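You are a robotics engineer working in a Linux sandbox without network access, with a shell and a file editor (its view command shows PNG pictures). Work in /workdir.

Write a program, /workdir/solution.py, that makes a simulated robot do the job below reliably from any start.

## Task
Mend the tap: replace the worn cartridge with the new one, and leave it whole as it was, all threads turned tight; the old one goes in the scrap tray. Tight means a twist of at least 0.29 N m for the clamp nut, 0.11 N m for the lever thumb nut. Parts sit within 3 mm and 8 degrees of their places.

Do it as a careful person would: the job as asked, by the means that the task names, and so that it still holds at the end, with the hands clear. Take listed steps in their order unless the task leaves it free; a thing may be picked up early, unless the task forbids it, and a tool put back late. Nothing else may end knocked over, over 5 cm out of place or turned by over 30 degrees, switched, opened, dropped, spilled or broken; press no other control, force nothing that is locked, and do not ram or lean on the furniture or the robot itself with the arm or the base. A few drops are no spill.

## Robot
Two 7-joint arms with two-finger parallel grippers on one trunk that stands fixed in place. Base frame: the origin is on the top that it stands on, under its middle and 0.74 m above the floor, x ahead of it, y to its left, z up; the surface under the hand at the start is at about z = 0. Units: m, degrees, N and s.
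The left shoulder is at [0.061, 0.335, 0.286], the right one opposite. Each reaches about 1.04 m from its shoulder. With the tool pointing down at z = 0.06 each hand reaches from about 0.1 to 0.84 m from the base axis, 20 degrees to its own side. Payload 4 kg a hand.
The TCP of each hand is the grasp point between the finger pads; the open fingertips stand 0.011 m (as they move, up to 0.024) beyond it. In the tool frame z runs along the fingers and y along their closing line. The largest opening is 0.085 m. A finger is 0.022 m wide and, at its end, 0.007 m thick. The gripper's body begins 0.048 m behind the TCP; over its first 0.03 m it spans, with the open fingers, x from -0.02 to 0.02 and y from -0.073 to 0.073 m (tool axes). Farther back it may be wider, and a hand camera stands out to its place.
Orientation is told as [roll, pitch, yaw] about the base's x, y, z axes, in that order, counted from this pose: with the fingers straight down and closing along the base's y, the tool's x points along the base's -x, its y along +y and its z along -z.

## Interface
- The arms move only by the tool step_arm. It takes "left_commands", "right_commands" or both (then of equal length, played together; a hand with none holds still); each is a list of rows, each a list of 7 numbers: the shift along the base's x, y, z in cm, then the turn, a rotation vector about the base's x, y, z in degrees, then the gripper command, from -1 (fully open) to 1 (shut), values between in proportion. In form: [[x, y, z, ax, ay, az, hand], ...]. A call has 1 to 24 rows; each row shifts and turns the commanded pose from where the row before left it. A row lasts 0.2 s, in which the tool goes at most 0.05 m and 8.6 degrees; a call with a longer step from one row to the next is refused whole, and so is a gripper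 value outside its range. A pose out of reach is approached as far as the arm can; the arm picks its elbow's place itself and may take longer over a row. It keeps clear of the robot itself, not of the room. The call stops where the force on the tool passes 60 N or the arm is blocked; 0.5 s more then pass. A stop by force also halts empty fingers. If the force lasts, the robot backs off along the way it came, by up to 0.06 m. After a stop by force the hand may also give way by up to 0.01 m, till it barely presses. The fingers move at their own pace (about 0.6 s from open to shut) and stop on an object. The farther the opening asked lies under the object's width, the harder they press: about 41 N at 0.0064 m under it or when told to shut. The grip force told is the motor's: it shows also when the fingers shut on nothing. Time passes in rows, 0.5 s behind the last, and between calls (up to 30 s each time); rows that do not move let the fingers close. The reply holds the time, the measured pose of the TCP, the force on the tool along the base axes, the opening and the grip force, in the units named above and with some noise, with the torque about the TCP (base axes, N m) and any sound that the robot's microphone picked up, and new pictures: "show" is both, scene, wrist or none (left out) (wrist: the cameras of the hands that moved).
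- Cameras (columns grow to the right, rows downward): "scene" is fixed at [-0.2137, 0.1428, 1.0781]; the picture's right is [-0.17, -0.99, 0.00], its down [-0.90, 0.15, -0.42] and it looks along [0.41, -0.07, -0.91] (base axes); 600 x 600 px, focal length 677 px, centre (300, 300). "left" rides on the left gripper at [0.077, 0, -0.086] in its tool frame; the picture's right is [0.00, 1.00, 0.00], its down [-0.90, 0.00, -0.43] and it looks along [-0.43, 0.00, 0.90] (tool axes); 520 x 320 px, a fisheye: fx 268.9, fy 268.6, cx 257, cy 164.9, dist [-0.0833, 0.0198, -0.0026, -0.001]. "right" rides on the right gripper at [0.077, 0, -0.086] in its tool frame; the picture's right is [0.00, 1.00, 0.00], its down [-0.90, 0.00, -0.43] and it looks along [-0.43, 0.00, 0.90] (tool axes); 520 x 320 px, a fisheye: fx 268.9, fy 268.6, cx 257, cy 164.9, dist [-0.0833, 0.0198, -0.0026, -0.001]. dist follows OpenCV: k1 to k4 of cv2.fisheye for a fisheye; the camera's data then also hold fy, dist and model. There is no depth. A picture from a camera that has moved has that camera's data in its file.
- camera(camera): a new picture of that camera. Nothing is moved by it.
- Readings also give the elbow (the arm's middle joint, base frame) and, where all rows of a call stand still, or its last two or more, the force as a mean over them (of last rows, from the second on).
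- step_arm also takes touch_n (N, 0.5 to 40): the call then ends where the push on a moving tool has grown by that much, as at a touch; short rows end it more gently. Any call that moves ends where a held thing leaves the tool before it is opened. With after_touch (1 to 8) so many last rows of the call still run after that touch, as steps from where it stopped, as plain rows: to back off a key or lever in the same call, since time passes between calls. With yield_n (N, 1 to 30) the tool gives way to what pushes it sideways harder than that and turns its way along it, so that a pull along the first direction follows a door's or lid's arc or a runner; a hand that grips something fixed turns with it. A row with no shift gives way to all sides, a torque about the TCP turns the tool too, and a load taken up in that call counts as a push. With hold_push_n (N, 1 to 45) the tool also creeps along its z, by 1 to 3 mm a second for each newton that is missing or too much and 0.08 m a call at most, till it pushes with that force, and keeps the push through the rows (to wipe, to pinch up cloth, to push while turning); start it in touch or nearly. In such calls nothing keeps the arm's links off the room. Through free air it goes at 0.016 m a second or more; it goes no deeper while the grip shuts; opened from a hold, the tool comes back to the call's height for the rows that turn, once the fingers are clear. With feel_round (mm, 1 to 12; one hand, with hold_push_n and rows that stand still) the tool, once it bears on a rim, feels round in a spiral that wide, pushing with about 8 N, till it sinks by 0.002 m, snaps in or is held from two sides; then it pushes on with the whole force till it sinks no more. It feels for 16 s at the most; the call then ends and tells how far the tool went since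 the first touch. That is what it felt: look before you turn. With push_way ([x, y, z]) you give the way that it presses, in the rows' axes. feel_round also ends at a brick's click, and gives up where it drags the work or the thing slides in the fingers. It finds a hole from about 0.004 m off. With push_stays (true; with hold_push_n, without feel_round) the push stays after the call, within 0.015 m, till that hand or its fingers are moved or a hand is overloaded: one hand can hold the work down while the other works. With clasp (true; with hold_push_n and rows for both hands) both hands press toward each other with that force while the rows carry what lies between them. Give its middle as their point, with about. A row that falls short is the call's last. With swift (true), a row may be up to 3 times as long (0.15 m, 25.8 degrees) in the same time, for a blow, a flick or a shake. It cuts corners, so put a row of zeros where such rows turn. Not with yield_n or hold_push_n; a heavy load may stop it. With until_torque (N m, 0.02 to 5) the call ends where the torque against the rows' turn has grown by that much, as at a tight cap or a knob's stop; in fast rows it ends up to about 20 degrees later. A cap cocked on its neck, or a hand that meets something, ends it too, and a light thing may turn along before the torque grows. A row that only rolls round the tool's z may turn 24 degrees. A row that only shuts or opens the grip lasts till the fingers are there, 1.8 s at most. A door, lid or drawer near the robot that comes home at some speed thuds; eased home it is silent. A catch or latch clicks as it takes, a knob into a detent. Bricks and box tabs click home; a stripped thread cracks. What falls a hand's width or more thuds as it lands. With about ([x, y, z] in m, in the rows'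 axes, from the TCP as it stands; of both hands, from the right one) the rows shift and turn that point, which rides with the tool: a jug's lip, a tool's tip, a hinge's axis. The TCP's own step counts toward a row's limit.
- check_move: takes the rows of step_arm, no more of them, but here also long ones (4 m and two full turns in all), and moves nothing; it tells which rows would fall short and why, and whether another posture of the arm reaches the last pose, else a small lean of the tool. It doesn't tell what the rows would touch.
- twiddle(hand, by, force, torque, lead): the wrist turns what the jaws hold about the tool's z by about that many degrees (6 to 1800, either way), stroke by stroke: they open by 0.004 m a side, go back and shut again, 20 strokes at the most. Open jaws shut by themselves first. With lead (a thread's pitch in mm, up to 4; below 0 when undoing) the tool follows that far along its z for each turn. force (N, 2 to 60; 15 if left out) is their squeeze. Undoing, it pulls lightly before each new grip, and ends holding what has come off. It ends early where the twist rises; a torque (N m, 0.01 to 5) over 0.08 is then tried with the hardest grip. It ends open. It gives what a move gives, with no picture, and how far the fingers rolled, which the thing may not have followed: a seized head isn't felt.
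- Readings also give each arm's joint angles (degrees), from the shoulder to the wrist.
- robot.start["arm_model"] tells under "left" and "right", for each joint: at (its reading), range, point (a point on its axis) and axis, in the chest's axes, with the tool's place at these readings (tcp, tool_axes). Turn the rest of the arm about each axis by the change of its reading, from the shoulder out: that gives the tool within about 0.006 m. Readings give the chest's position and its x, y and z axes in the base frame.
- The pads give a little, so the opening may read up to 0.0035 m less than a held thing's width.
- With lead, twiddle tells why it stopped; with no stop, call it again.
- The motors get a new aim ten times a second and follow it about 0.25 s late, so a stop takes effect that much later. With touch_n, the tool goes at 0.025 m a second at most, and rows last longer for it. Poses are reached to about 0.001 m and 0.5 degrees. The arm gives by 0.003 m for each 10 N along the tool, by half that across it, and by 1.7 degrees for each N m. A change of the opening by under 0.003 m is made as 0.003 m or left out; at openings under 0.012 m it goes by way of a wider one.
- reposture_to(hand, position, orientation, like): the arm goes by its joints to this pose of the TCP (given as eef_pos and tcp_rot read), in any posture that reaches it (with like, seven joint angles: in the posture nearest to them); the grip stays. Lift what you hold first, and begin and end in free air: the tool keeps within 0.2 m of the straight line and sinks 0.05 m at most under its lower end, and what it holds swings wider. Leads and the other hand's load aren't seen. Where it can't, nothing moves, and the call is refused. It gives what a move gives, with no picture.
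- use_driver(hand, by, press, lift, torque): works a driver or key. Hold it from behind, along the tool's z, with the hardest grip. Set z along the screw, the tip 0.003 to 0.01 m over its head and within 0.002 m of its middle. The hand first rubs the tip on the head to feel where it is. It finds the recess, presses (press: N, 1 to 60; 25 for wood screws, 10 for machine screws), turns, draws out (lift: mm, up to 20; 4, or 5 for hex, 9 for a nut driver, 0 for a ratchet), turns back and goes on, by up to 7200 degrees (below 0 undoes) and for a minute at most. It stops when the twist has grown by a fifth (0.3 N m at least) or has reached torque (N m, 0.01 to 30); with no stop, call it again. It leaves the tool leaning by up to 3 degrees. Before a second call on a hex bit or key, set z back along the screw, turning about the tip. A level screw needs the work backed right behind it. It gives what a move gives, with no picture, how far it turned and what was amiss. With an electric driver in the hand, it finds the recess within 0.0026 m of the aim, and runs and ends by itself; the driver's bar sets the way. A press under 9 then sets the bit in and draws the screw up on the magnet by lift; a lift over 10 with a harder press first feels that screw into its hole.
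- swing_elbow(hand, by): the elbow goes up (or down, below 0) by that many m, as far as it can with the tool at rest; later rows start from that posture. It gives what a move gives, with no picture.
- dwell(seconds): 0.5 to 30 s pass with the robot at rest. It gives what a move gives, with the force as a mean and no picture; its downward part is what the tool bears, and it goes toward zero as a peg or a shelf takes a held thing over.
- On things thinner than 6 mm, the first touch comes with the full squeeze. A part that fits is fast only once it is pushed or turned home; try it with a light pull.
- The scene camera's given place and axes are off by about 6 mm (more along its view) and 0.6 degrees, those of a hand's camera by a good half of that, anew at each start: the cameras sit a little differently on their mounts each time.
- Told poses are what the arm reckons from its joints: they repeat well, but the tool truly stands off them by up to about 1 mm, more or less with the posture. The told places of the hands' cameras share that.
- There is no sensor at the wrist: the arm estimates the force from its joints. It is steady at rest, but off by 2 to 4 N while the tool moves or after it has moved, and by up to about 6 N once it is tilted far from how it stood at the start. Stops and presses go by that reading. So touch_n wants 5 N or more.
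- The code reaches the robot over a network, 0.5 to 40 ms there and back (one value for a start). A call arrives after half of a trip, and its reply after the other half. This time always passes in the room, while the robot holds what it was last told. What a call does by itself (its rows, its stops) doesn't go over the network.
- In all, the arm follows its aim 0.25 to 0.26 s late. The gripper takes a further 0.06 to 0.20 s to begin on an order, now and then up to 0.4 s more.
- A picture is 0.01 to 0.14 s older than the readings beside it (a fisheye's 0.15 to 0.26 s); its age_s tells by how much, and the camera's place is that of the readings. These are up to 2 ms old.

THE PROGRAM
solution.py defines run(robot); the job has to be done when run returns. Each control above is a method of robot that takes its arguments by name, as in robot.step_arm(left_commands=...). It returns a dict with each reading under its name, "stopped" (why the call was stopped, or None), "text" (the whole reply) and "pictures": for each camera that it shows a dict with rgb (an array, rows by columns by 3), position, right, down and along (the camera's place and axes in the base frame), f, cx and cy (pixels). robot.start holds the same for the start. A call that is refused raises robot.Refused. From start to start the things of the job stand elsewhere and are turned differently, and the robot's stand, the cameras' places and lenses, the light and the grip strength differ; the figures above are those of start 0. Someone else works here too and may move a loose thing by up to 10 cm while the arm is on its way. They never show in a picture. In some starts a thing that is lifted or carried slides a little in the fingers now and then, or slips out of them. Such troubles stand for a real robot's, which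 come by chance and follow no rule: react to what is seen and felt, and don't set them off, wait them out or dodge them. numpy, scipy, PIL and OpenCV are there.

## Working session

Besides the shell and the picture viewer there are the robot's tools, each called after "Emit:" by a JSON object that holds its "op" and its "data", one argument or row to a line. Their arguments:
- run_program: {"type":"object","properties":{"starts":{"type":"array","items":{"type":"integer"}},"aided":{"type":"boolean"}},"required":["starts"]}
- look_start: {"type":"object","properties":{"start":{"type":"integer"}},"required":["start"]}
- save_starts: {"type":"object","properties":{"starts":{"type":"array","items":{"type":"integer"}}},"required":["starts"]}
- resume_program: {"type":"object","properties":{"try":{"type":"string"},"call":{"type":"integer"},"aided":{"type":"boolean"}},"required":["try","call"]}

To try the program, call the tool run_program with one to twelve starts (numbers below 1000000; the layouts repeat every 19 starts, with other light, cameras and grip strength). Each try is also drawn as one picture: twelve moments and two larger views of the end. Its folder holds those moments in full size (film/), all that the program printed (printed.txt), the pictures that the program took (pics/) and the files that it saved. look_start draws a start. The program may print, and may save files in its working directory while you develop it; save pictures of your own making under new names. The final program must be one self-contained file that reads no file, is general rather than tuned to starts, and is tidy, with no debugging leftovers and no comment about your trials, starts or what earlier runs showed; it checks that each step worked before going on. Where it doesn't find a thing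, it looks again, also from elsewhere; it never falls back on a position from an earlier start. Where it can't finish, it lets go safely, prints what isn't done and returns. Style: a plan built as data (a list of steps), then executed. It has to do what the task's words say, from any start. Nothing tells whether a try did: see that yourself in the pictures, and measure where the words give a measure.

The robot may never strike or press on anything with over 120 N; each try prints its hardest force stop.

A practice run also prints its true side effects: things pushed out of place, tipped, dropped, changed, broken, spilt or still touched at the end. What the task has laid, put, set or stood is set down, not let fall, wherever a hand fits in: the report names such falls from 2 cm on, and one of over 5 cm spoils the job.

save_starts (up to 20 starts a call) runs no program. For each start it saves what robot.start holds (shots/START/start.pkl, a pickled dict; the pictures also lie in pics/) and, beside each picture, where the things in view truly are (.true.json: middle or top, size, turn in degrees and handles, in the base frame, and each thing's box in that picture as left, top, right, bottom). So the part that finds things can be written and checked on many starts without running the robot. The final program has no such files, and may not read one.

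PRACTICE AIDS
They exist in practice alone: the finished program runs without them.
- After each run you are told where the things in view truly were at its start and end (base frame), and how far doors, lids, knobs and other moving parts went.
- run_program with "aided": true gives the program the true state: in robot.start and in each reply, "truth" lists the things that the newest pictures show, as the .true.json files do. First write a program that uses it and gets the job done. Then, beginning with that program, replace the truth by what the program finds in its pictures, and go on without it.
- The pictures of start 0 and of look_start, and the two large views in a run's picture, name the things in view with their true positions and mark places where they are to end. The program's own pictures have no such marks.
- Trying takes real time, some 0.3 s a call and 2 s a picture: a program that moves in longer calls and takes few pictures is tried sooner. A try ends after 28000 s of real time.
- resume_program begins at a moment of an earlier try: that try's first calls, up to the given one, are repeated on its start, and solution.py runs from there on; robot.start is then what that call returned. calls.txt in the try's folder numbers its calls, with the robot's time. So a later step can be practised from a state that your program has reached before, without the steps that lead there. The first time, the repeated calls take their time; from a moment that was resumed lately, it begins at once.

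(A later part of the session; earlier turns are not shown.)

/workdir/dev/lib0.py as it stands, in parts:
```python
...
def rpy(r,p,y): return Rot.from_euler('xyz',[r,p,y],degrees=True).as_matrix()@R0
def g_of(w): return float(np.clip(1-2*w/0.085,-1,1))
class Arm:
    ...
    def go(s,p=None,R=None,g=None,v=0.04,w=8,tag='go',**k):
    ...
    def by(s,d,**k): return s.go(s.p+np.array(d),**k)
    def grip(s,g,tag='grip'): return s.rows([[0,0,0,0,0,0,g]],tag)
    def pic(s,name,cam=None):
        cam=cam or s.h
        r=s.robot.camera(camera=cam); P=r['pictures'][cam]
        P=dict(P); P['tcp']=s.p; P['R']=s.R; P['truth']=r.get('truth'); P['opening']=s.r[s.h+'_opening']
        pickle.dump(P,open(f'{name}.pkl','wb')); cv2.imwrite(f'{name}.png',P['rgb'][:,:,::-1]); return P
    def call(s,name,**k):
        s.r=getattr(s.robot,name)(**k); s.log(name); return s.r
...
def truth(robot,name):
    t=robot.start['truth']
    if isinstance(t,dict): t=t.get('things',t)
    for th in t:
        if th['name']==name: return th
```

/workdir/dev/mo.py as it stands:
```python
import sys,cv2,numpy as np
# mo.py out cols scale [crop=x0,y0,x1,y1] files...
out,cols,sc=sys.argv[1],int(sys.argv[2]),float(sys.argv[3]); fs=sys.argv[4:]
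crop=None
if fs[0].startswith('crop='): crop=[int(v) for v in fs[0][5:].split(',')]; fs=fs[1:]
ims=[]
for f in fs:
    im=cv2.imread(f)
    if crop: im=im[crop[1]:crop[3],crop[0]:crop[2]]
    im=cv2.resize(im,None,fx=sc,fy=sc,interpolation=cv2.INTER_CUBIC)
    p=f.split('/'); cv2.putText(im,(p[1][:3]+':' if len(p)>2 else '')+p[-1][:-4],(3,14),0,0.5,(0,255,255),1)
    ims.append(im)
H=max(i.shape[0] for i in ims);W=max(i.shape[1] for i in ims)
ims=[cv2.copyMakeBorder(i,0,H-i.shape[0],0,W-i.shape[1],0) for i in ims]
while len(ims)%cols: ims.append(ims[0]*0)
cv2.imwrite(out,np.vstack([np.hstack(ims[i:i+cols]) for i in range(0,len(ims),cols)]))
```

View /workdir/dev/a.png

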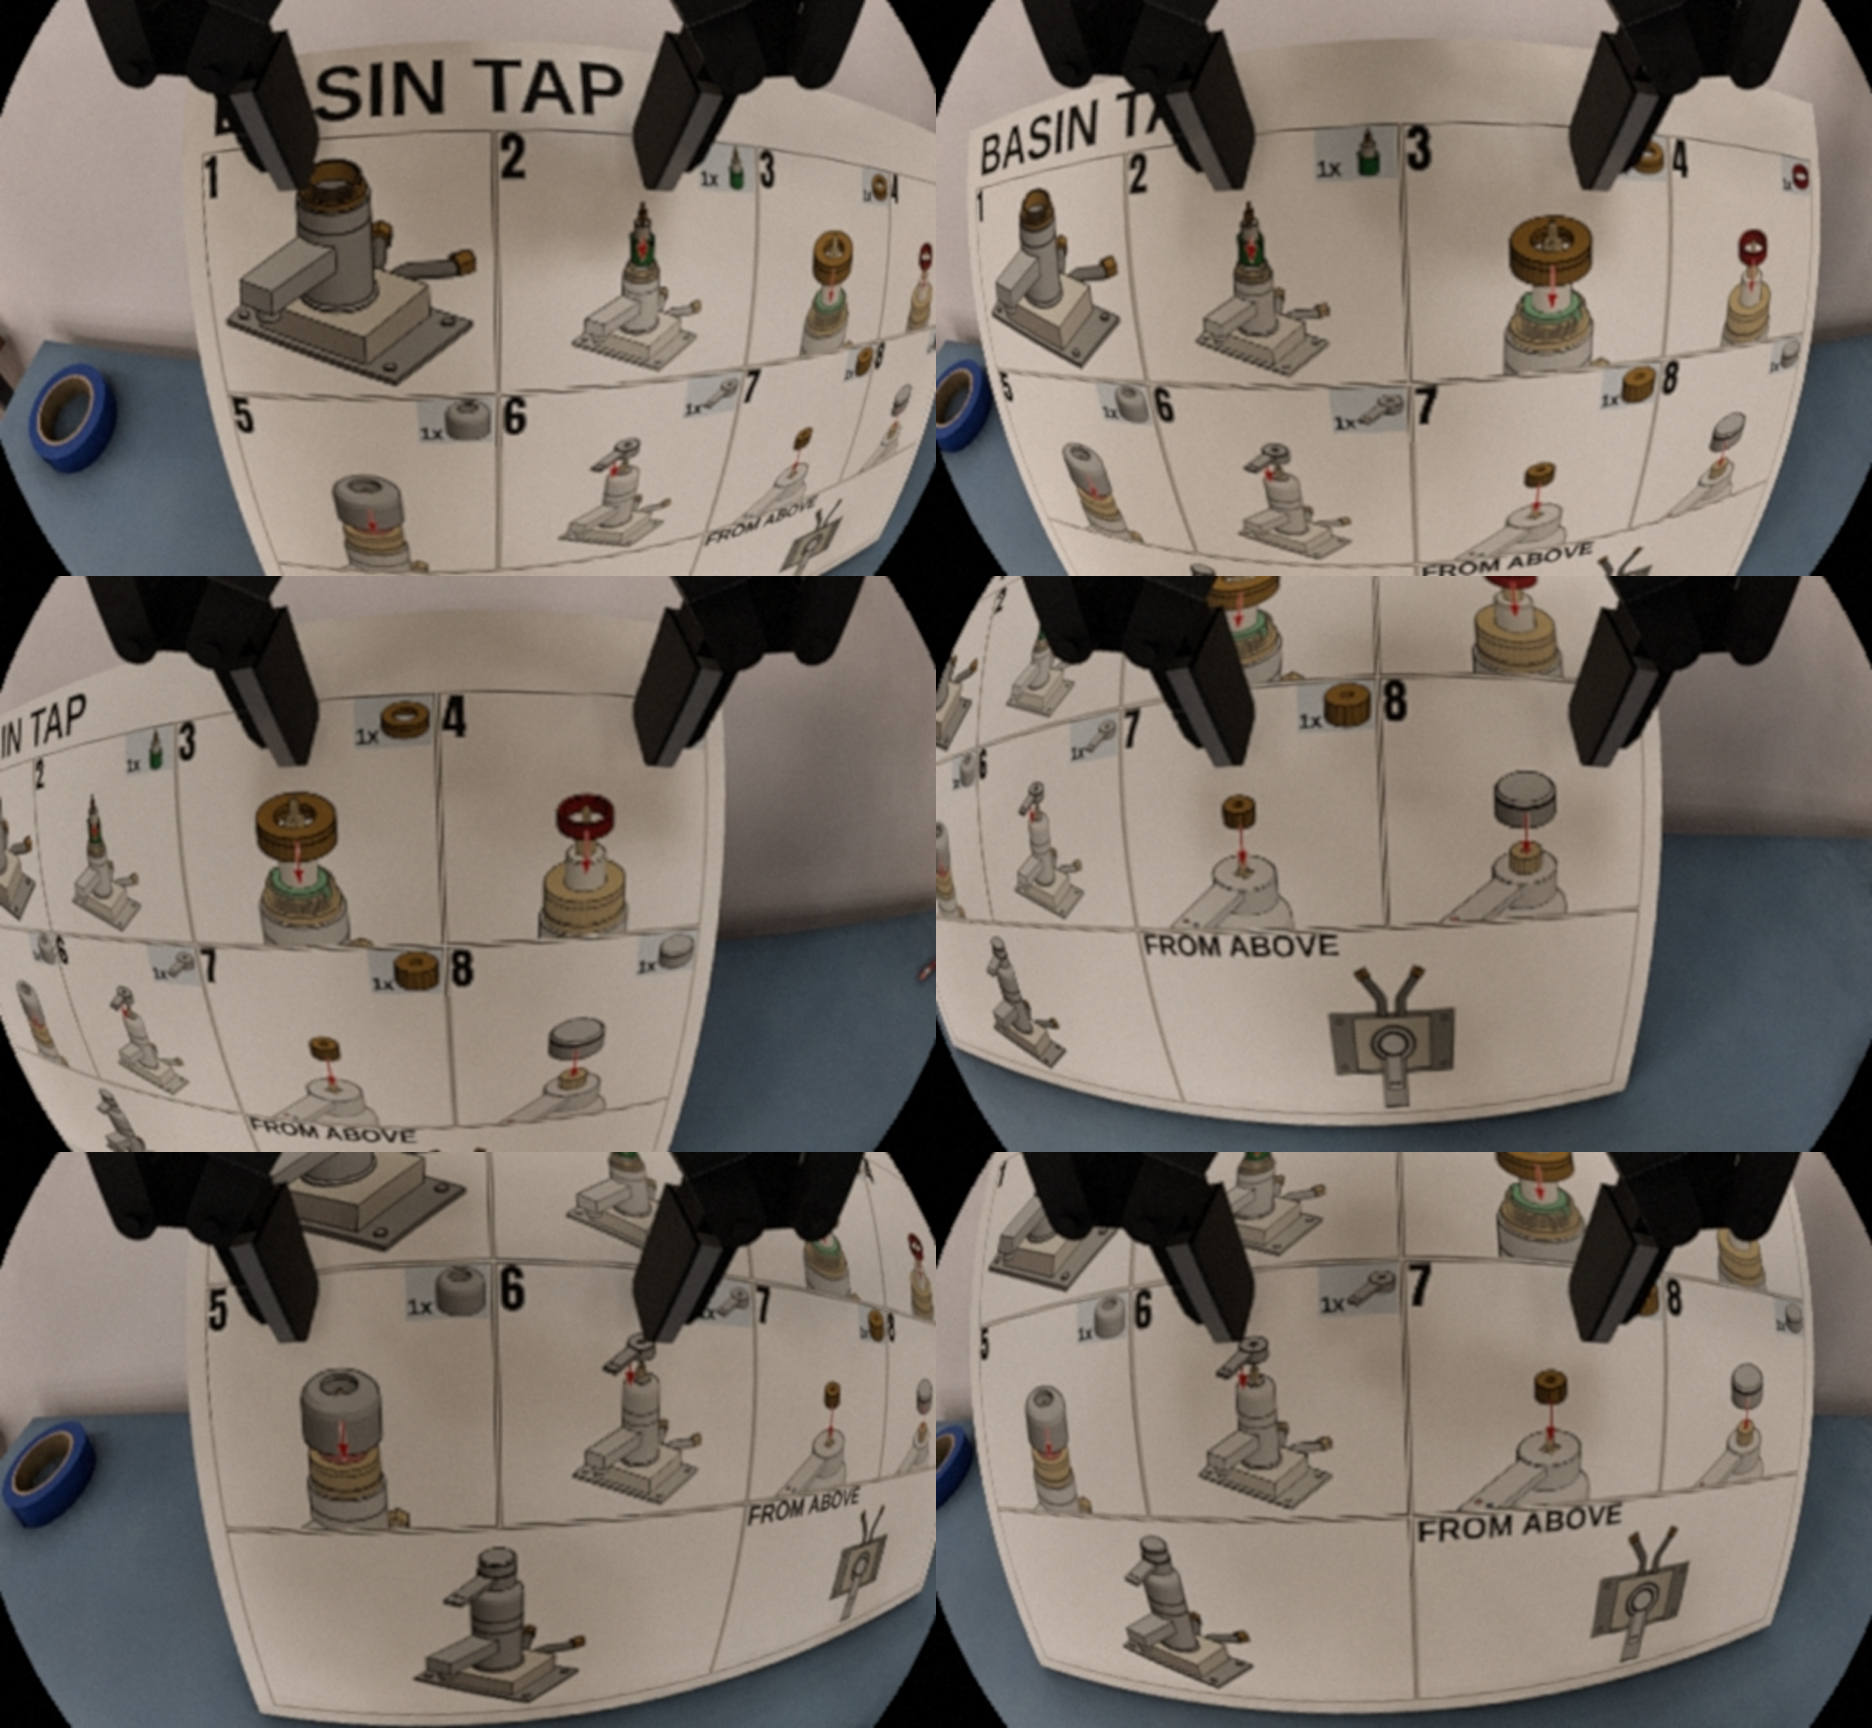

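View /workdir/dev/b.png

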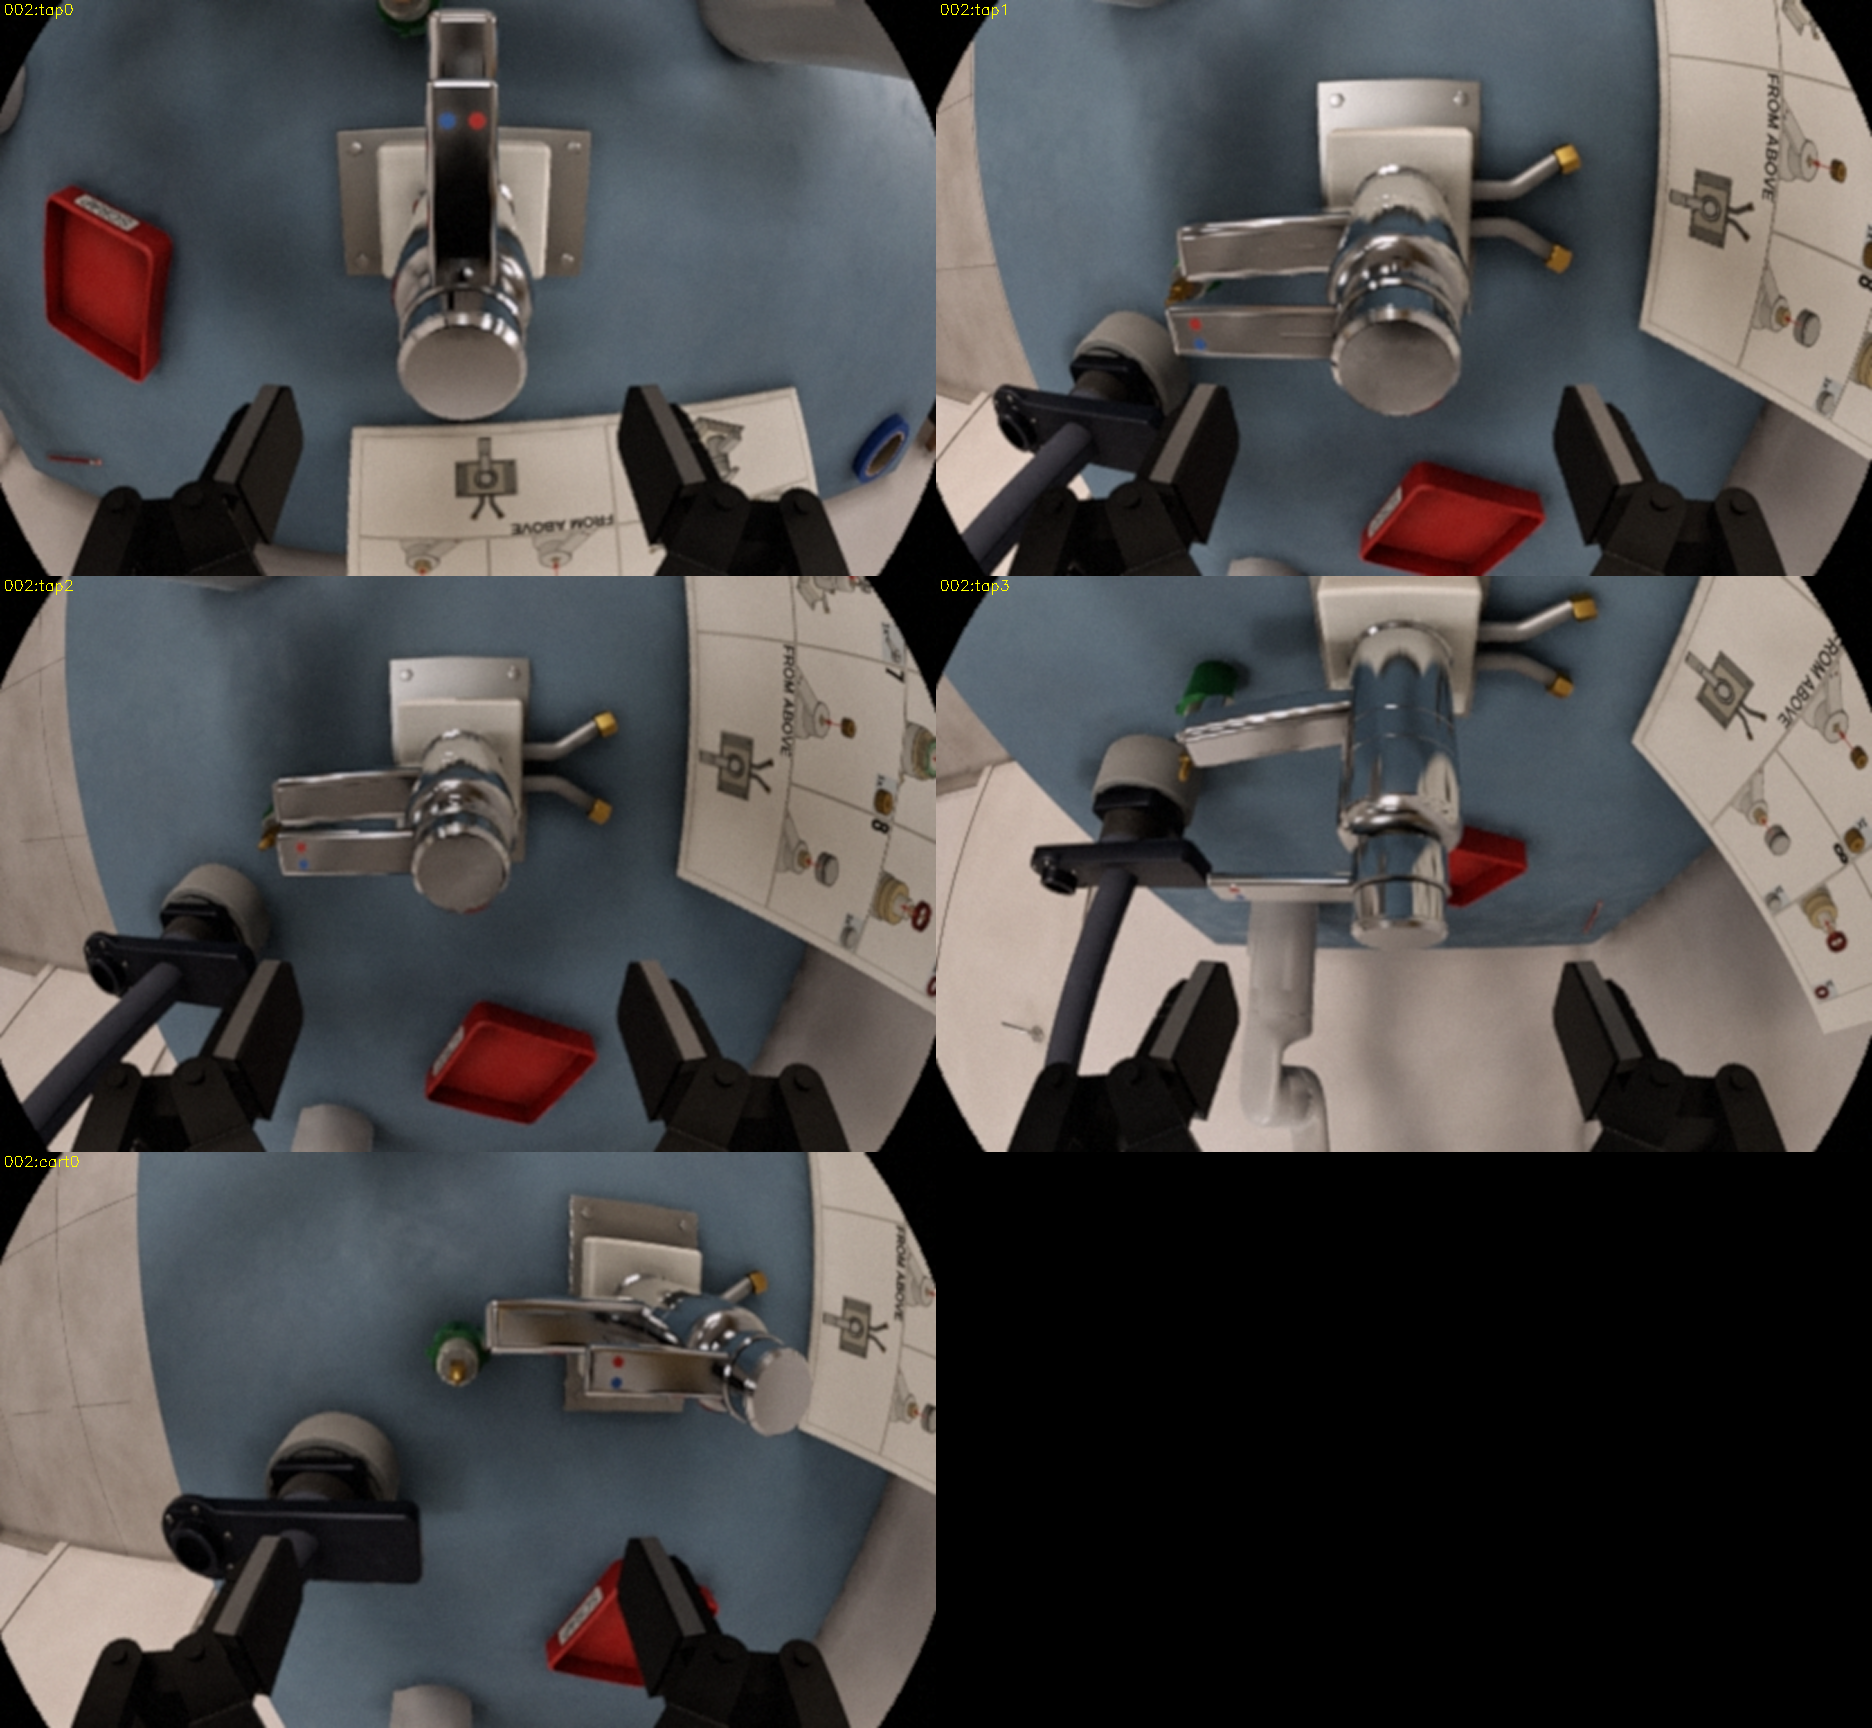

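```bash
cd /workdir; cat >> dev/lib0.py <<'E'
def tip(w):
    y=0.037-(0.085-w)/2
    return 0.011+np.sqrt(0.0571**2-y*y)-0.0435
def show(P,skip=('leaflet','scrap tray','masking tape')):
    for t in P['truth'] or []:
        if t['name'] not in skip: print('   TRUTH',t)
E
sed -i 's/if not l.startswith((.left_.,.right_.,.t:.,.chest.))\]/if not l.startswith(("left_","right_","t:","chest","left joints","right joints"))]/' dev/lib0.py
cat dev/lib0.py > solution.py; cat >> solution.py <<'E'
def run(robot):
    a=Arm(robot,'left')
    c=truth(robot,'lever cap')['centre']; X,Y=c[:2]
    D=rpy(0,0,-90)
    a.go((X,Y,0.30),D)
    a.go((X,Y,0.175+tip(0.037)),D,g=g_of(0.055))
    a.go((X,Y,0.175+tip(0.037)),D)
    a.call('dwell',seconds=0.5)
    a.grip(1); a.call('dwell',seconds=0.5); a.pic('cap_held')
    for i in range(6): a.by((0,0,0.002),v=0.001)
    a.by((0,0,0.04)); show(a.pic('cap_up'))
    a.go((X+0.05,Y+0.15,0.25),D)
    a.go((X+0.05,Y+0.15,0.04),D)
    a.by((0,0,-0.03),touch_n=6); a.grip(g_of(0.055)); a.by((0,0,0.05)); show(a.pic('cap_table'))
    a.go((X+0.05,Y+0.15,0.25),D)
    a.go((X,Y,0.23),D); show(a.pic('nut'))
E
```

```text
(no output)
```

Emit:
{"op": "run_program", "data": {
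  "starts": [10],
  "aided": true
}}

```text
start 10: the program ran to its end; ended at 27 s after 24 calls; force stops 0; side effects: none; picture: runs/003_start10/film.png
truly, at the start (base frame, m): new cartridge middle [0.194, 0.137, 0.044], turned -50.0 degrees; tap lever middle [0.295, 0.23, 0.163], turned -90.0 degrees; tap dome middle [0.325, 0.23, 0.131], turned -90.0 degrees; lever cap middle [0.325, 0.23, 0.181], turned -90.0 degrees; scrap tray top [0.196, -0.109, 0.004], turned -120.0 degrees; leaflet middle [0.605, 0.162, 0.133], turned -92.0 degrees; scrap tray middle [0.196, -0.109, 0.018], turned -120.0 degrees
truly, at the end (base frame, m): new cartridge middle [0.194, 0.137, 0.044], turned -50.0 degrees; tap lever middle [0.295, 0.23, 0.163], turned -90.0 degrees; tap dome middle [0.325, 0.23, 0.131], turned -90.0 degrees; lever thumb nut middle [0.325, 0.23, 0.177], turned -90.0 degrees; lever cap middle [0.374, 0.381, 0.009], turned -90.0 degrees; scrap tray top [0.196, -0.109, 0.004], turned -120.0 degrees; leaflet middle [0.605, 0.162, 0.133], turned -92.0 degrees; scrap tray middle [0.196, -0.109, 0.018], turned -120.0 degrees
0.04] op=0.0368 gf=49.7 q=[-4.3, 33.5, 6.7, 130.7, -12.8, 16.5, -67.6] stop=stopped in row 1 (left hand): the force on the tool changed by as much as was asked; the commanded pose now lies on the row's line, as far along as the tool got
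       ["stopped in row 1 (left hand): the force on the tool changed by as much as was asked; the commanded pose now lies on the row's line, as far along as the tool got"]
grip           t=23.3 p=[0.3745, 0.3807, 0.0249] rot=[-0.1, 0.1, -90.2] F=[-0.4, 0.2, 1.1] T=[-0.18, -0.23, 0.05] op=0.0548 gf=0.1 q=[-4.3, 33.5, 6.7, 130.7, -12.8, 16.5, -67.6] stop=None
go             t=24.2 p=[0.3746, 0.3804, 0.0752] rot=[0.0, 0.0, -90.1] F=[-0.4, -0.3, 0.9] T=[-0.36, -0.05, -0.13] op=0.0548 gf=0.1 q=[-0.8, 25.2, 11.0, 128.8, -10.3, 26.8, -69.8] stop=None
   TRUTH {'name': 'new cartridge', 'centre': [0.194, 0.137, 0.044], 'size': [0.042, 0.035, 0.088], 'yaw': -50.0, 'tilt': 0, 'foot_top_z': [0.0, 0.089]}
   TRUTH {'name': 'tap lever', 'centre': [0.295, 0.23, 0.163], 'size': [0.04, 0.1, 0.018], 'yaw': -90.0, 'tilt': 0, 'foot_top_z': [0.154, 0.172]}
   TRUTH {'name': 'tap dome', 'centre': [0.325, 0.23, 0.131], 'size': [0.055, 0.055, 0.038], 'yaw': -90.0, 'tilt': 0, 'foot_top_z': [0.112, 0.151]}
   TRUTH {'name': 'lever cap', 'centre': [0.374, 0.381, 0.009], 'size': [0.037, 0.037, 0.017], 'yaw': -90.0, 'tilt': 0, 'foot_top_z': [0.0, 0.017]}
go             t=25.9 p=[0.3748, 0.3799, 0.2505] rot=[-0.1, 0.1, -89.7] F=[0.4, 0.9, 0.0] T=[-0.39, 0.26, -0.05] op=0.0548 gf=0.1 q=[5.2, 5.2, 15.7, 112.3, -1.5, 62.8, -79.2] stop=None
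go             t=27.4 p=[0.3244, 0.2296, 0.2297] rot=[-0.2, -0.1, -90.1] F=[0.7, 1.2, 1.1] T=[-0.32, 0.17, -0.08] op=0.0548 gf=0.0 q=[21.8, 2.3, 1.6, 119.8, -0.3, 58.0, -110.0] stop=None
   TRUTH {'name': 'new cartridge', 'centre': [0.194, 0.137, 0.044], 'size': [0.042, 0.035, 0.088], 'yaw': -50.0, 'tilt': 0, 'foot_top_z': [0.0, 0.089]}
   TRUTH {'name': 'tap lever', 'centre': [0.295, 0.23, 0.163], 'size': [0.04, 0.1, 0.018], 'yaw': -90.0, 'tilt': 0, 'foot_top_z': [0.154, 0.172]}
   TRUTH {'name': 'tap dome', 'centre': [0.325, 0.23, 0.131], 'size': [0.055, 0.055, 0.038], 'yaw': -90.0, 'tilt': 0, 'foot_top_z': [0.112, 0.151]}
   TRUTH {'name': 'lever thumb nut', 'centre': [0.325, 0.23, 0.177], 'size': [0.02, 0.02, 0.011], 'yaw': -90.0, 'tilt': 0, 'foot_top_z': [0.172, 0.183]}
   TRUTH {'name': 'lever cap', 'centre': [0.374, 0.381, 0.009], 'size': [0.037, 0.037, 0.017], 'yaw': -90.0, 'tilt': 0, 'foot_top_z': [0.0, 0.017]}
```

```bash
cd /workdir; r=runs/003_start10; grep -v TRUTH $r/printed.txt | cut -c1-190; python3 dev/mo.py dev/a.png 2 1.5 $r/cap_held.png $r/cap_up.png $r/cap_table.png $r/nut.png
```

```text
go             t=3.1 p=[0.3249, 0.2294, 0.2992] rot=[-0.1, 0.1, -90.0] F=[0.4, 1.1, 0.7] T=[-0.34, 0.01, 0.11] op=0.0853 gf=0.1 q=[20.1, -2.0, -0.5, 110.1, 0.1, 72.0, -110.6] stop=None
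go             t=4.2 p=[0.3247, 0.2303, 0.1986] rot=[-0.2, 0.1, -90.0] F=[-0.2, -0.7, 0.7] T=[0.06, -0.17, 0.15] op=0.0551 gf=0.1 q=[19.7, 5.3, -0.8, 123.4, 0.1, 51.5, -110.6] stop=None
go             t=4.9 p=[0.3255, 0.2304, 0.1974] rot=[0.4, -0.4, -90.0] F=[0.0, 1.2, 0.6] T=[-0.33, -0.16, -0.11] op=0.0551 gf=0.2 q=[19.4, 5.0, -0.7, 124.0, -0.2, 50.5, -110.0] stop=None
dwell          t=6.0 p=[0.3254, 0.2302, 0.1973] rot=[0.4, -0.4, -90.0] F=[0.0, 1.2, 0.6] T=[-0.32, -0.16, -0.12] op=0.0551 gf=0.1 q=[19.4, 5.0, -0.7, 124.0, -0.2, 50.5, -110.0] stop=None
grip           t=7.6 p=[0.3251, 0.2302, 0.1974] rot=[0.2, -0.4, -90.0] F=[-0.4, 1.3, 0.6] T=[-0.53, -0.1, -0.14] op=0.0368 gf=49.1 q=[19.4, 5.1, -0.7, 123.9, -0.3, 50.6, -110.0] stop=None
dwell          t=8.6 p=[0.3251, 0.2302, 0.1974] rot=[0.2, -0.4, -90.0] F=[-0.4, 1.5, 0.7] T=[-0.52, -0.1, -0.14] op=0.0368 gf=49.5 q=[19.4, 5.1, -0.7, 123.9, -0.3, 50.6, -110.0] stop=None
go             t=9.8 p=[0.3251, 0.2302, 0.1974] rot=[0.2, -0.4, -90.0] F=[0.6, 0.9, -5.0] T=[-0.52, -0.13, -0.14] op=0.0368 gf=49.3 q=[19.4, 5.1, -0.7, 123.9, -0.3, 50.6, -110.0] stop=None
go             t=10.9 p=[0.3251, 0.2302, 0.1974] rot=[0.2, -0.4, -90.0] F=[1.3, 0.6, -11.7] T=[-0.52, -0.13, -0.14] op=0.0368 gf=49.7 q=[19.4, 5.0, -0.7, 123.9, -0.3, 50.6, -110.0] stop=None
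go             t=12.0 p=[0.3254, 0.2301, 0.2042] rot=[0.3, -0.4, -90.0] F=[0.7, -0.1, -1.0] T=[-0.05, -0.02, -0.12] op=0.0368 gf=49.6 q=[19.4, 4.4, -0.7, 123.2, -0.3, 51.9, -110.0] stop=None
       ['heard: pop']
go             t=13.2 p=[0.3254, 0.2301, 0.2062] rot=[0.3, -0.4, -90.0] F=[-0.8, 0.3, -0.5] T=[-0.16, -0.46, -0.02] op=0.0368 gf=49.7 q=[19.4, 4.2, -0.7, 122.9, -0.3, 52.5, -109.9] stop=None
go             t=14.3 p=[0.3254, 0.2302, 0.2081] rot=[0.3, -0.4, -90.0] F=[-0.3, 0.2, -0.2] T=[-0.2, -0.19, -0.21] op=0.0368 gf=49.2 q=[19.4, 4.0, -0.7, 122.7, -0.3, 52.9, -109.9] stop=None
go             t=15.4 p=[0.325, 0.2303, 0.2105] rot=[0.3, -0.4, -90.0] F=[-1.3, 0.0, -1.1] T=[-0.13, -0.36, -0.18] op=0.0368 gf=49.2 q=[19.4, 3.8, -0.7, 122.4, -0.3, 53.4, -109.9] stop=None
go             t=16.3 p=[0.3251, 0.2301, 0.2507] rot=[0.3, -0.4, -90.0] F=[-0.2, -0.8, -2.4] T=[-0.09, -0.27, -0.16] op=0.0368 gf=49.6 q=[19.3, 0.4, -0.7, 117.4, -0.3, 61.8, -109.9] stop=Non
go             t=18.4 p=[0.3759, 0.3794, 0.2498] rot=[0.2, 0.1, -90.1] F=[-0.9, -0.1, -0.4] T=[-0.16, -0.3, 0.02] op=0.0368 gf=50.1 q=[3.1, 5.2, 13.3, 112.5, -1.3, 62.3, -79.1] stop=None
go             t=20.9 p=[0.3741, 0.3809, 0.0395] rot=[-0.1, 0.1, -90.2] F=[1.6, 0.1, -0.5] T=[-0.04, -0.07, 0.17] op=0.0368 gf=49.4 q=[-3.4, 31.0, 7.9, 130.3, -12.0, 19.5, -68.3] stop=None
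go             t=22.4 p=[0.3745, 0.3807, 0.0249] rot=[-0.1, 0.1, -90.2] F=[-0.5, 0.3, 1.3] T=[-0.19, -0.24, 0.04] op=0.0368 gf=49.7 q=[-4.3, 33.5, 6.7, 130.7, -12.8, 16.5, -67.6] stop=stoppe
       ["stopped in row 1 (left hand): the force on the tool changed by as much as was asked; the commanded pose now lies on the row's line, as far along as the tool got"]
grip           t=23.3 p=[0.3745, 0.3807, 0.0249] rot=[-0.1, 0.1, -90.2] F=[-0.4, 0.2, 1.1] T=[-0.18, -0.23, 0.05] op=0.0548 gf=0.1 q=[-4.3, 33.5, 6.7, 130.7, -12.8, 16.5, -67.6] stop=None
go             t=24.2 p=[0.3746, 0.3804, 0.0752] rot=[0.0, 0.0, -90.1] F=[-0.4, -0.3, 0.9] T=[-0.36, -0.05, -0.13] op=0.0548 gf=0.1 q=[-0.8, 25.2, 11.0, 128.8, -10.3, 26.8, -69.8] stop=None
go             t=25.9 p=[0.3748, 0.3799, 0.2505] rot=[-0.1, 0.1, -89.7] F=[0.4, 0.9, 0.0] T=[-0.39, 0.26, -0.05] op=0.0548 gf=0.1 q=[5.2, 5.2, 15.7, 112.3, -1.5, 62.8, -79.2] stop=None
go             t=27.4 p=[0.3244, 0.2296, 0.2297] rot=[-0.2, -0.1, -90.1] F=[0.7, 1.2, 1.1] T=[-0.32, 0.17, -0.08] op=0.0548 gf=0.0 q=[21.8, 2.3, 1.6, 119.8, -0.3, 58.0, -110.0] stop=None
```

View /workdir/dev/a.png

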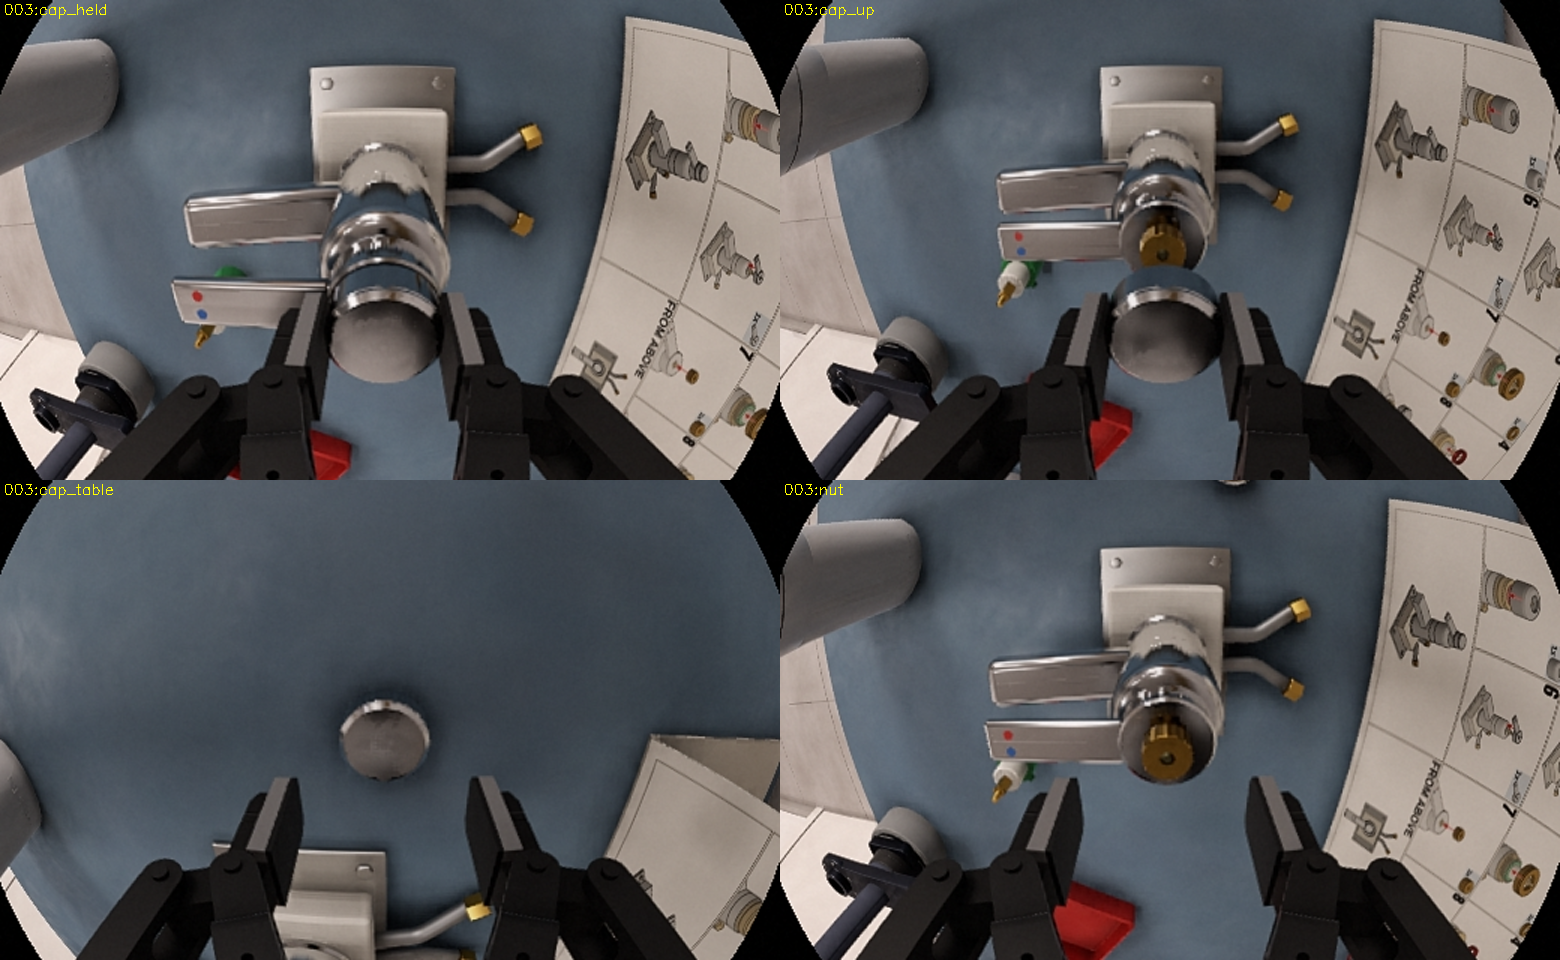

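```bash
cd /workdir; cat dev/lib0.py > solution.py; cat >> solution.py <<'E'
def run(robot):
    a=Arm(robot,'left')
    X,Y=0.325,0.23
    D=rpy(0,0,-90)
    a.go((X,Y,0.174+tip(0.02)),D,g=g_of(0.035))
    a.grip(1); a.pic('tn0')
    for i in range(6):
        try:
            r=a.call('twiddle',hand='left',by=-360,lead=-1.0,force=40)
        except robot.Refused as e:
            print('REF',e); break
        print({k:v for k,v in r.items() if not k.startswith(('left','right','text','pictures','truth','chest'))})
        P=a.pic(f'tn{i+1}'); print([t for t in P['truth'] if 'nut' in t['name']])
        if r['left_grasp_force']>3: break
    a.by((0,0,0.03)); show(a.pic('tn_up'))
E
```

```text
(no output)
```

Emit:
{"op": "resume_program", "data": {
  "try": "runs/003_start10",
  "call": 24,
  "aided": true
}}

```text
start 10: the program ran to its end; ended at 198 s after 15 calls; force stops 0; side effects: wr tap thumb is still touched; picture: runs/004_start10/film.png
truly, at the start (base frame, m): new cartridge middle [0.194, 0.137, 0.044], turned -50.0 degrees; tap lever middle [0.295, 0.23, 0.163], turned -90.0 degrees; tap dome middle [0.325, 0.23, 0.131], turned -90.0 degrees; lever cap middle [0.325, 0.23, 0.181], turned -90.0 degrees; scrap tray top [0.196, -0.109, 0.004], turned -120.0 degrees; leaflet middle [0.605, 0.162, 0.133], turned -92.0 degrees; scrap tray middle [0.196, -0.109, 0.018], turned -120.0 degrees
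truly, at the end (base frame, m): new cartridge middle [0.194, 0.137, 0.044], turned -50.0 degrees; tap lever middle [0.295, 0.23, 0.162], turned -90.0 degrees; tap dome middle [0.325, 0.23, 0.131], turned -90.0 degrees; lever thumb nut middle [0.325, 0.23, 0.215], turned 126.0 degrees; lever cap middle [0.374, 0.381, 0.009], turned -90.0 degrees; worn cartridge middle [0.325, 0.23, 0.139], turned -90.0 degrees; scrap tray top [0.196, -0.109, 0.004], turned -120.0 degrees; leaflet middle [0.605, 0.162, 0.133], turned -92.0 degrees; scrap tray middle [0.196, -0.109, 0.018], turned -120.0 degrees
 0.0, 0.1] T=[-0.17, -0.21, 0.02] op=0.0296 gf=0.0 q=[20.1, 5.9, -1.0, 122.4, 0.9, 52.8, -111.9] stop=None
       ['fingers rolled: -360.0', 'strokes: 3']
{'stopped': None, 't': 139.6, 'fingers rolled': -360.0, 'strokes': 3}
[{'name': 'lever thumb nut', 'centre': [0.325, 0.23, 0.18], 'size': [0.02, 0.02, 0.011], 'yaw': -92.0, 'tilt': 0, 'foot_top_z': [0.174, 0.185]}]
twiddle        t=176.3 p=[0.3254, 0.2295, 0.2003] rot=[-1.3, 0.5, -89.4] F=[-1.2, 0.4, -0.6] T=[-0.16, -0.29, 0.04] op=0.0296 gf=0.0 q=[19.8, 6.1, -0.7, 122.2, 0.1, 53.1, -111.2] stop=None
       ['fingers rolled: -360.0', 'strokes: 3']
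{'stopped': None, 't': 176.3, 'fingers rolled': -360.0, 'strokes': 3}
[{'name': 'lever thumb nut', 'centre': [0.325, 0.23, 0.181], 'size': [0.02, 0.02, 0.011], 'yaw': -93.0, 'tilt': 0, 'foot_top_z': [0.175, 0.186]}]
twiddle        t=196.0 p=[0.3255, 0.2298, 0.2055] rot=[-0.9, 1.3, -49.2] F=[-0.1, -0.6, -1.7] T=[-0.08, -0.06, 0.09] op=0.02 gf=49.9 q=[22.7, 5.6, 2.8, 121.5, -0.6, 54.5, -150.4] stop=it has come off its thread and is still held
       ['fingers rolled: -220.0', 'strokes: 2', 'stopped: it has come off its thread and is still held']
{'stopped': 'it has come off its thread and is still held', 't': 196.0, 'fingers rolled': -220.0, 'strokes': 2}
[{'name': 'lever thumb nut', 'centre': [0.325, 0.23, 0.186], 'size': [0.02, 0.02, 0.011], 'yaw': 126.0, 'tilt': 3, 'foot_top_z': [0.18, 0.192]}]
go             t=197.5 p=[0.3256, 0.23, 0.2349] rot=[-1.0, 1.3, -49.2] F=[-0.5, 1.1, 0.4] T=[-0.39, 0.05, -0.09] op=0.02 gf=49.1 q=[22.8, 3.0, 2.8, 117.9, -0.4, 60.6, -150.6] stop=None
   TRUTH {'name': 'new cartridge', 'centre': [0.194, 0.137, 0.044], 'size': [0.042, 0.035, 0.088], 'yaw': -50.0, 'tilt': 0, 'foot_top_z': [0.0, 0.089]}
   TRUTH {'name': 'tap lever', 'centre': [0.295, 0.23, 0.162], 'size': [0.04, 0.1, 0.018], 'yaw': -90.0, 'tilt': 2, 'foot_top_z': [0.151, 0.173]}
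   TRUTH {'name': 'tap dome', 'centre': [0.325, 0.23, 0.131], 'size': [0.055, 0.055, 0.038], 'yaw': -90.0, 'tilt': 0, 'foot_top_z': [0.112, 0.151]}
   TRUTH {'name': 'lever thumb nut', 'centre': [0.325, 0.23, 0.215], 'size': [0.02, 0.02, 0.011], 'yaw': 126.0, 'tilt': 3, 'foot_top_z': [0.209, 0.221]}
   TRUTH {'name': 'lever cap', 'centre': [0.374, 0.381, 0.009], 'size': [0.037, 0.037, 0.017], 'yaw': -90.0, 'tilt': 0, 'foot_top_z': [0.0, 0.017]}
   TRUTH {'name': 'worn cartridge', 'centre': [0.325, 0.23, 0.139], 'size': [0.042, 0.035, 0.088], 'yaw': -90.0, 'tilt': 0, 'foot_top_z': [0.095, 0.184]}
```

```bash
cd /workdir; r=runs/004_start10; grep -v TRUTH $r/printed.txt | grep -v "^{" | cut -c1-190; cat $r/calls.txt | tail -16;  python3 dev/mo.py dev/a.png 3 2.5 crop=160,110,360,290 $r/tn0.png $r/tn1.png $r/tn3.png $r/tn4.png $r/tn5.png $r/tn_up.png
```

```text
go             t=28.7 p=[0.3252, 0.2303, 0.198] rot=[0.2, 0.1, -90.1] F=[-0.3, -1.3, 1.0] T=[0.03, -0.08, 0.06] op=0.0348 gf=0.0 q=[21.8, 5.1, 1.5, 123.7, 0.0, 51.0, -110.3] stop=None
grip           t=29.8 p=[0.3251, 0.2303, 0.1981] rot=[0.2, 0.1, -90.1] F=[-1.2, -1.3, 1.3] T=[-0.01, -0.13, 0.06] op=0.02 gf=50.2 q=[21.8, 5.1, 1.5, 123.7, 0.0, 51.1, -110.3] stop=None
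twiddle        t=66.3 p=[0.3251, 0.2295, 0.1988] rot=[-0.2, 0.6, -90.0] F=[0.1, -0.1, -0.4] T=[-0.12, -0.15, 0.11] op=0.0296 gf=0.0 q=[20.9, 5.5, -0.1, 123.2, 0.6, 51.7, -111.4] stop=None
       ['fingers rolled: -360.0', 'strokes: 3']
[{'name': 'lever thumb nut', 'centre': [0.325, 0.23, 0.178], 'size': [0.02, 0.02, 0.011], 'yaw': -90.0, 'tilt': 0, 'foot_top_z': [0.173, 0.184]}]
twiddle        t=102.9 p=[0.3251, 0.2302, 0.1992] rot=[-0.6, 0.7, -89.9] F=[0.6, 0.2, 1.2] T=[-0.11, 0.01, 0.06] op=0.0296 gf=0.1 q=[20.2, 5.7, -0.6, 122.8, 0.6, 52.2, -111.3] stop=None
       ['fingers rolled: -360.0', 'strokes: 3']
[{'name': 'lever thumb nut', 'centre': [0.325, 0.23, 0.179], 'size': [0.02, 0.02, 0.011], 'yaw': -91.0, 'tilt': 0, 'foot_top_z': [0.174, 0.185]}]
twiddle        t=139.6 p=[0.3252, 0.2296, 0.1999] rot=[-0.8, 0.9, -89.8] F=[-0.4, 0.0, 0.1] T=[-0.17, -0.21, 0.02] op=0.0296 gf=0.0 q=[20.1, 5.9, -1.0, 122.4, 0.9, 52.8, -111.9] stop=None
       ['fingers rolled: -360.0', 'strokes: 3']
[{'name': 'lever thumb nut', 'centre': [0.325, 0.23, 0.18], 'size': [0.02, 0.02, 0.011], 'yaw': -92.0, 'tilt': 0, 'foot_top_z': [0.174, 0.185]}]
twiddle        t=176.3 p=[0.3254, 0.2295, 0.2003] rot=[-1.3, 0.5, -89.4] F=[-1.2, 0.4, -0.6] T=[-0.16, -0.29, 0.04] op=0.0296 gf=0.0 q=[19.8, 6.1, -0.7, 122.2, 0.1, 53.1, -111.2] stop=None
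       ['fingers rolled: -360.0', 'strokes: 3']
[{'name': 'lever thumb nut', 'centre': [0.325, 0.23, 0.181], 'size': [0.02, 0.02, 0.011], 'yaw': -93.0, 'tilt': 0, 'foot_top_z': [0.175, 0.186]}]
twiddle        t=196.0 p=[0.3255, 0.2298, 0.2055] rot=[-0.9, 1.3, -49.2] F=[-0.1, -0.6, -1.7] T=[-0.08, -0.06, 0.09] op=0.02 gf=49.9 q=[22.7, 5.6, 2.8, 121.5, -0.6, 54.5, -150.4] stop=it has
       ['fingers rolled: -220.0', 'strokes: 2', 'stopped: it has come off its thread and is still held']
[{'name': 'lever thumb nut', 'centre': [0.325, 0.23, 0.186], 'size': [0.02, 0.02, 0.011], 'yaw': 126.0, 'tilt': 3, 'foot_top_z': [0.18, 0.192]}]
go             t=197.5 p=[0.3256, 0.23, 0.2349] rot=[-1.0, 1.3, -49.2] F=[-0.5, 1.1, 0.4] T=[-0.39, 0.05, -0.09] op=0.02 gf=49.1 q=[22.8, 3.0, 2.8, 117.9, -0.4, 60.6, -150.6] stop=None
24 27.4 s camera
25 28.7 s step_arm
26 29.8 s step_arm
27 29.8 s camera
28 66.3 s twiddle
29 66.3 s camera
30 102.9 s twiddle
31 102.9 s camera
32 139.6 s twiddle
33 139.6 s camera
34 176.3 s twiddle
35 176.3 s camera
36 196.0 s twiddle
37 196.0 s camera
38 197.5 s step_arm
39 197.5 s camera
```

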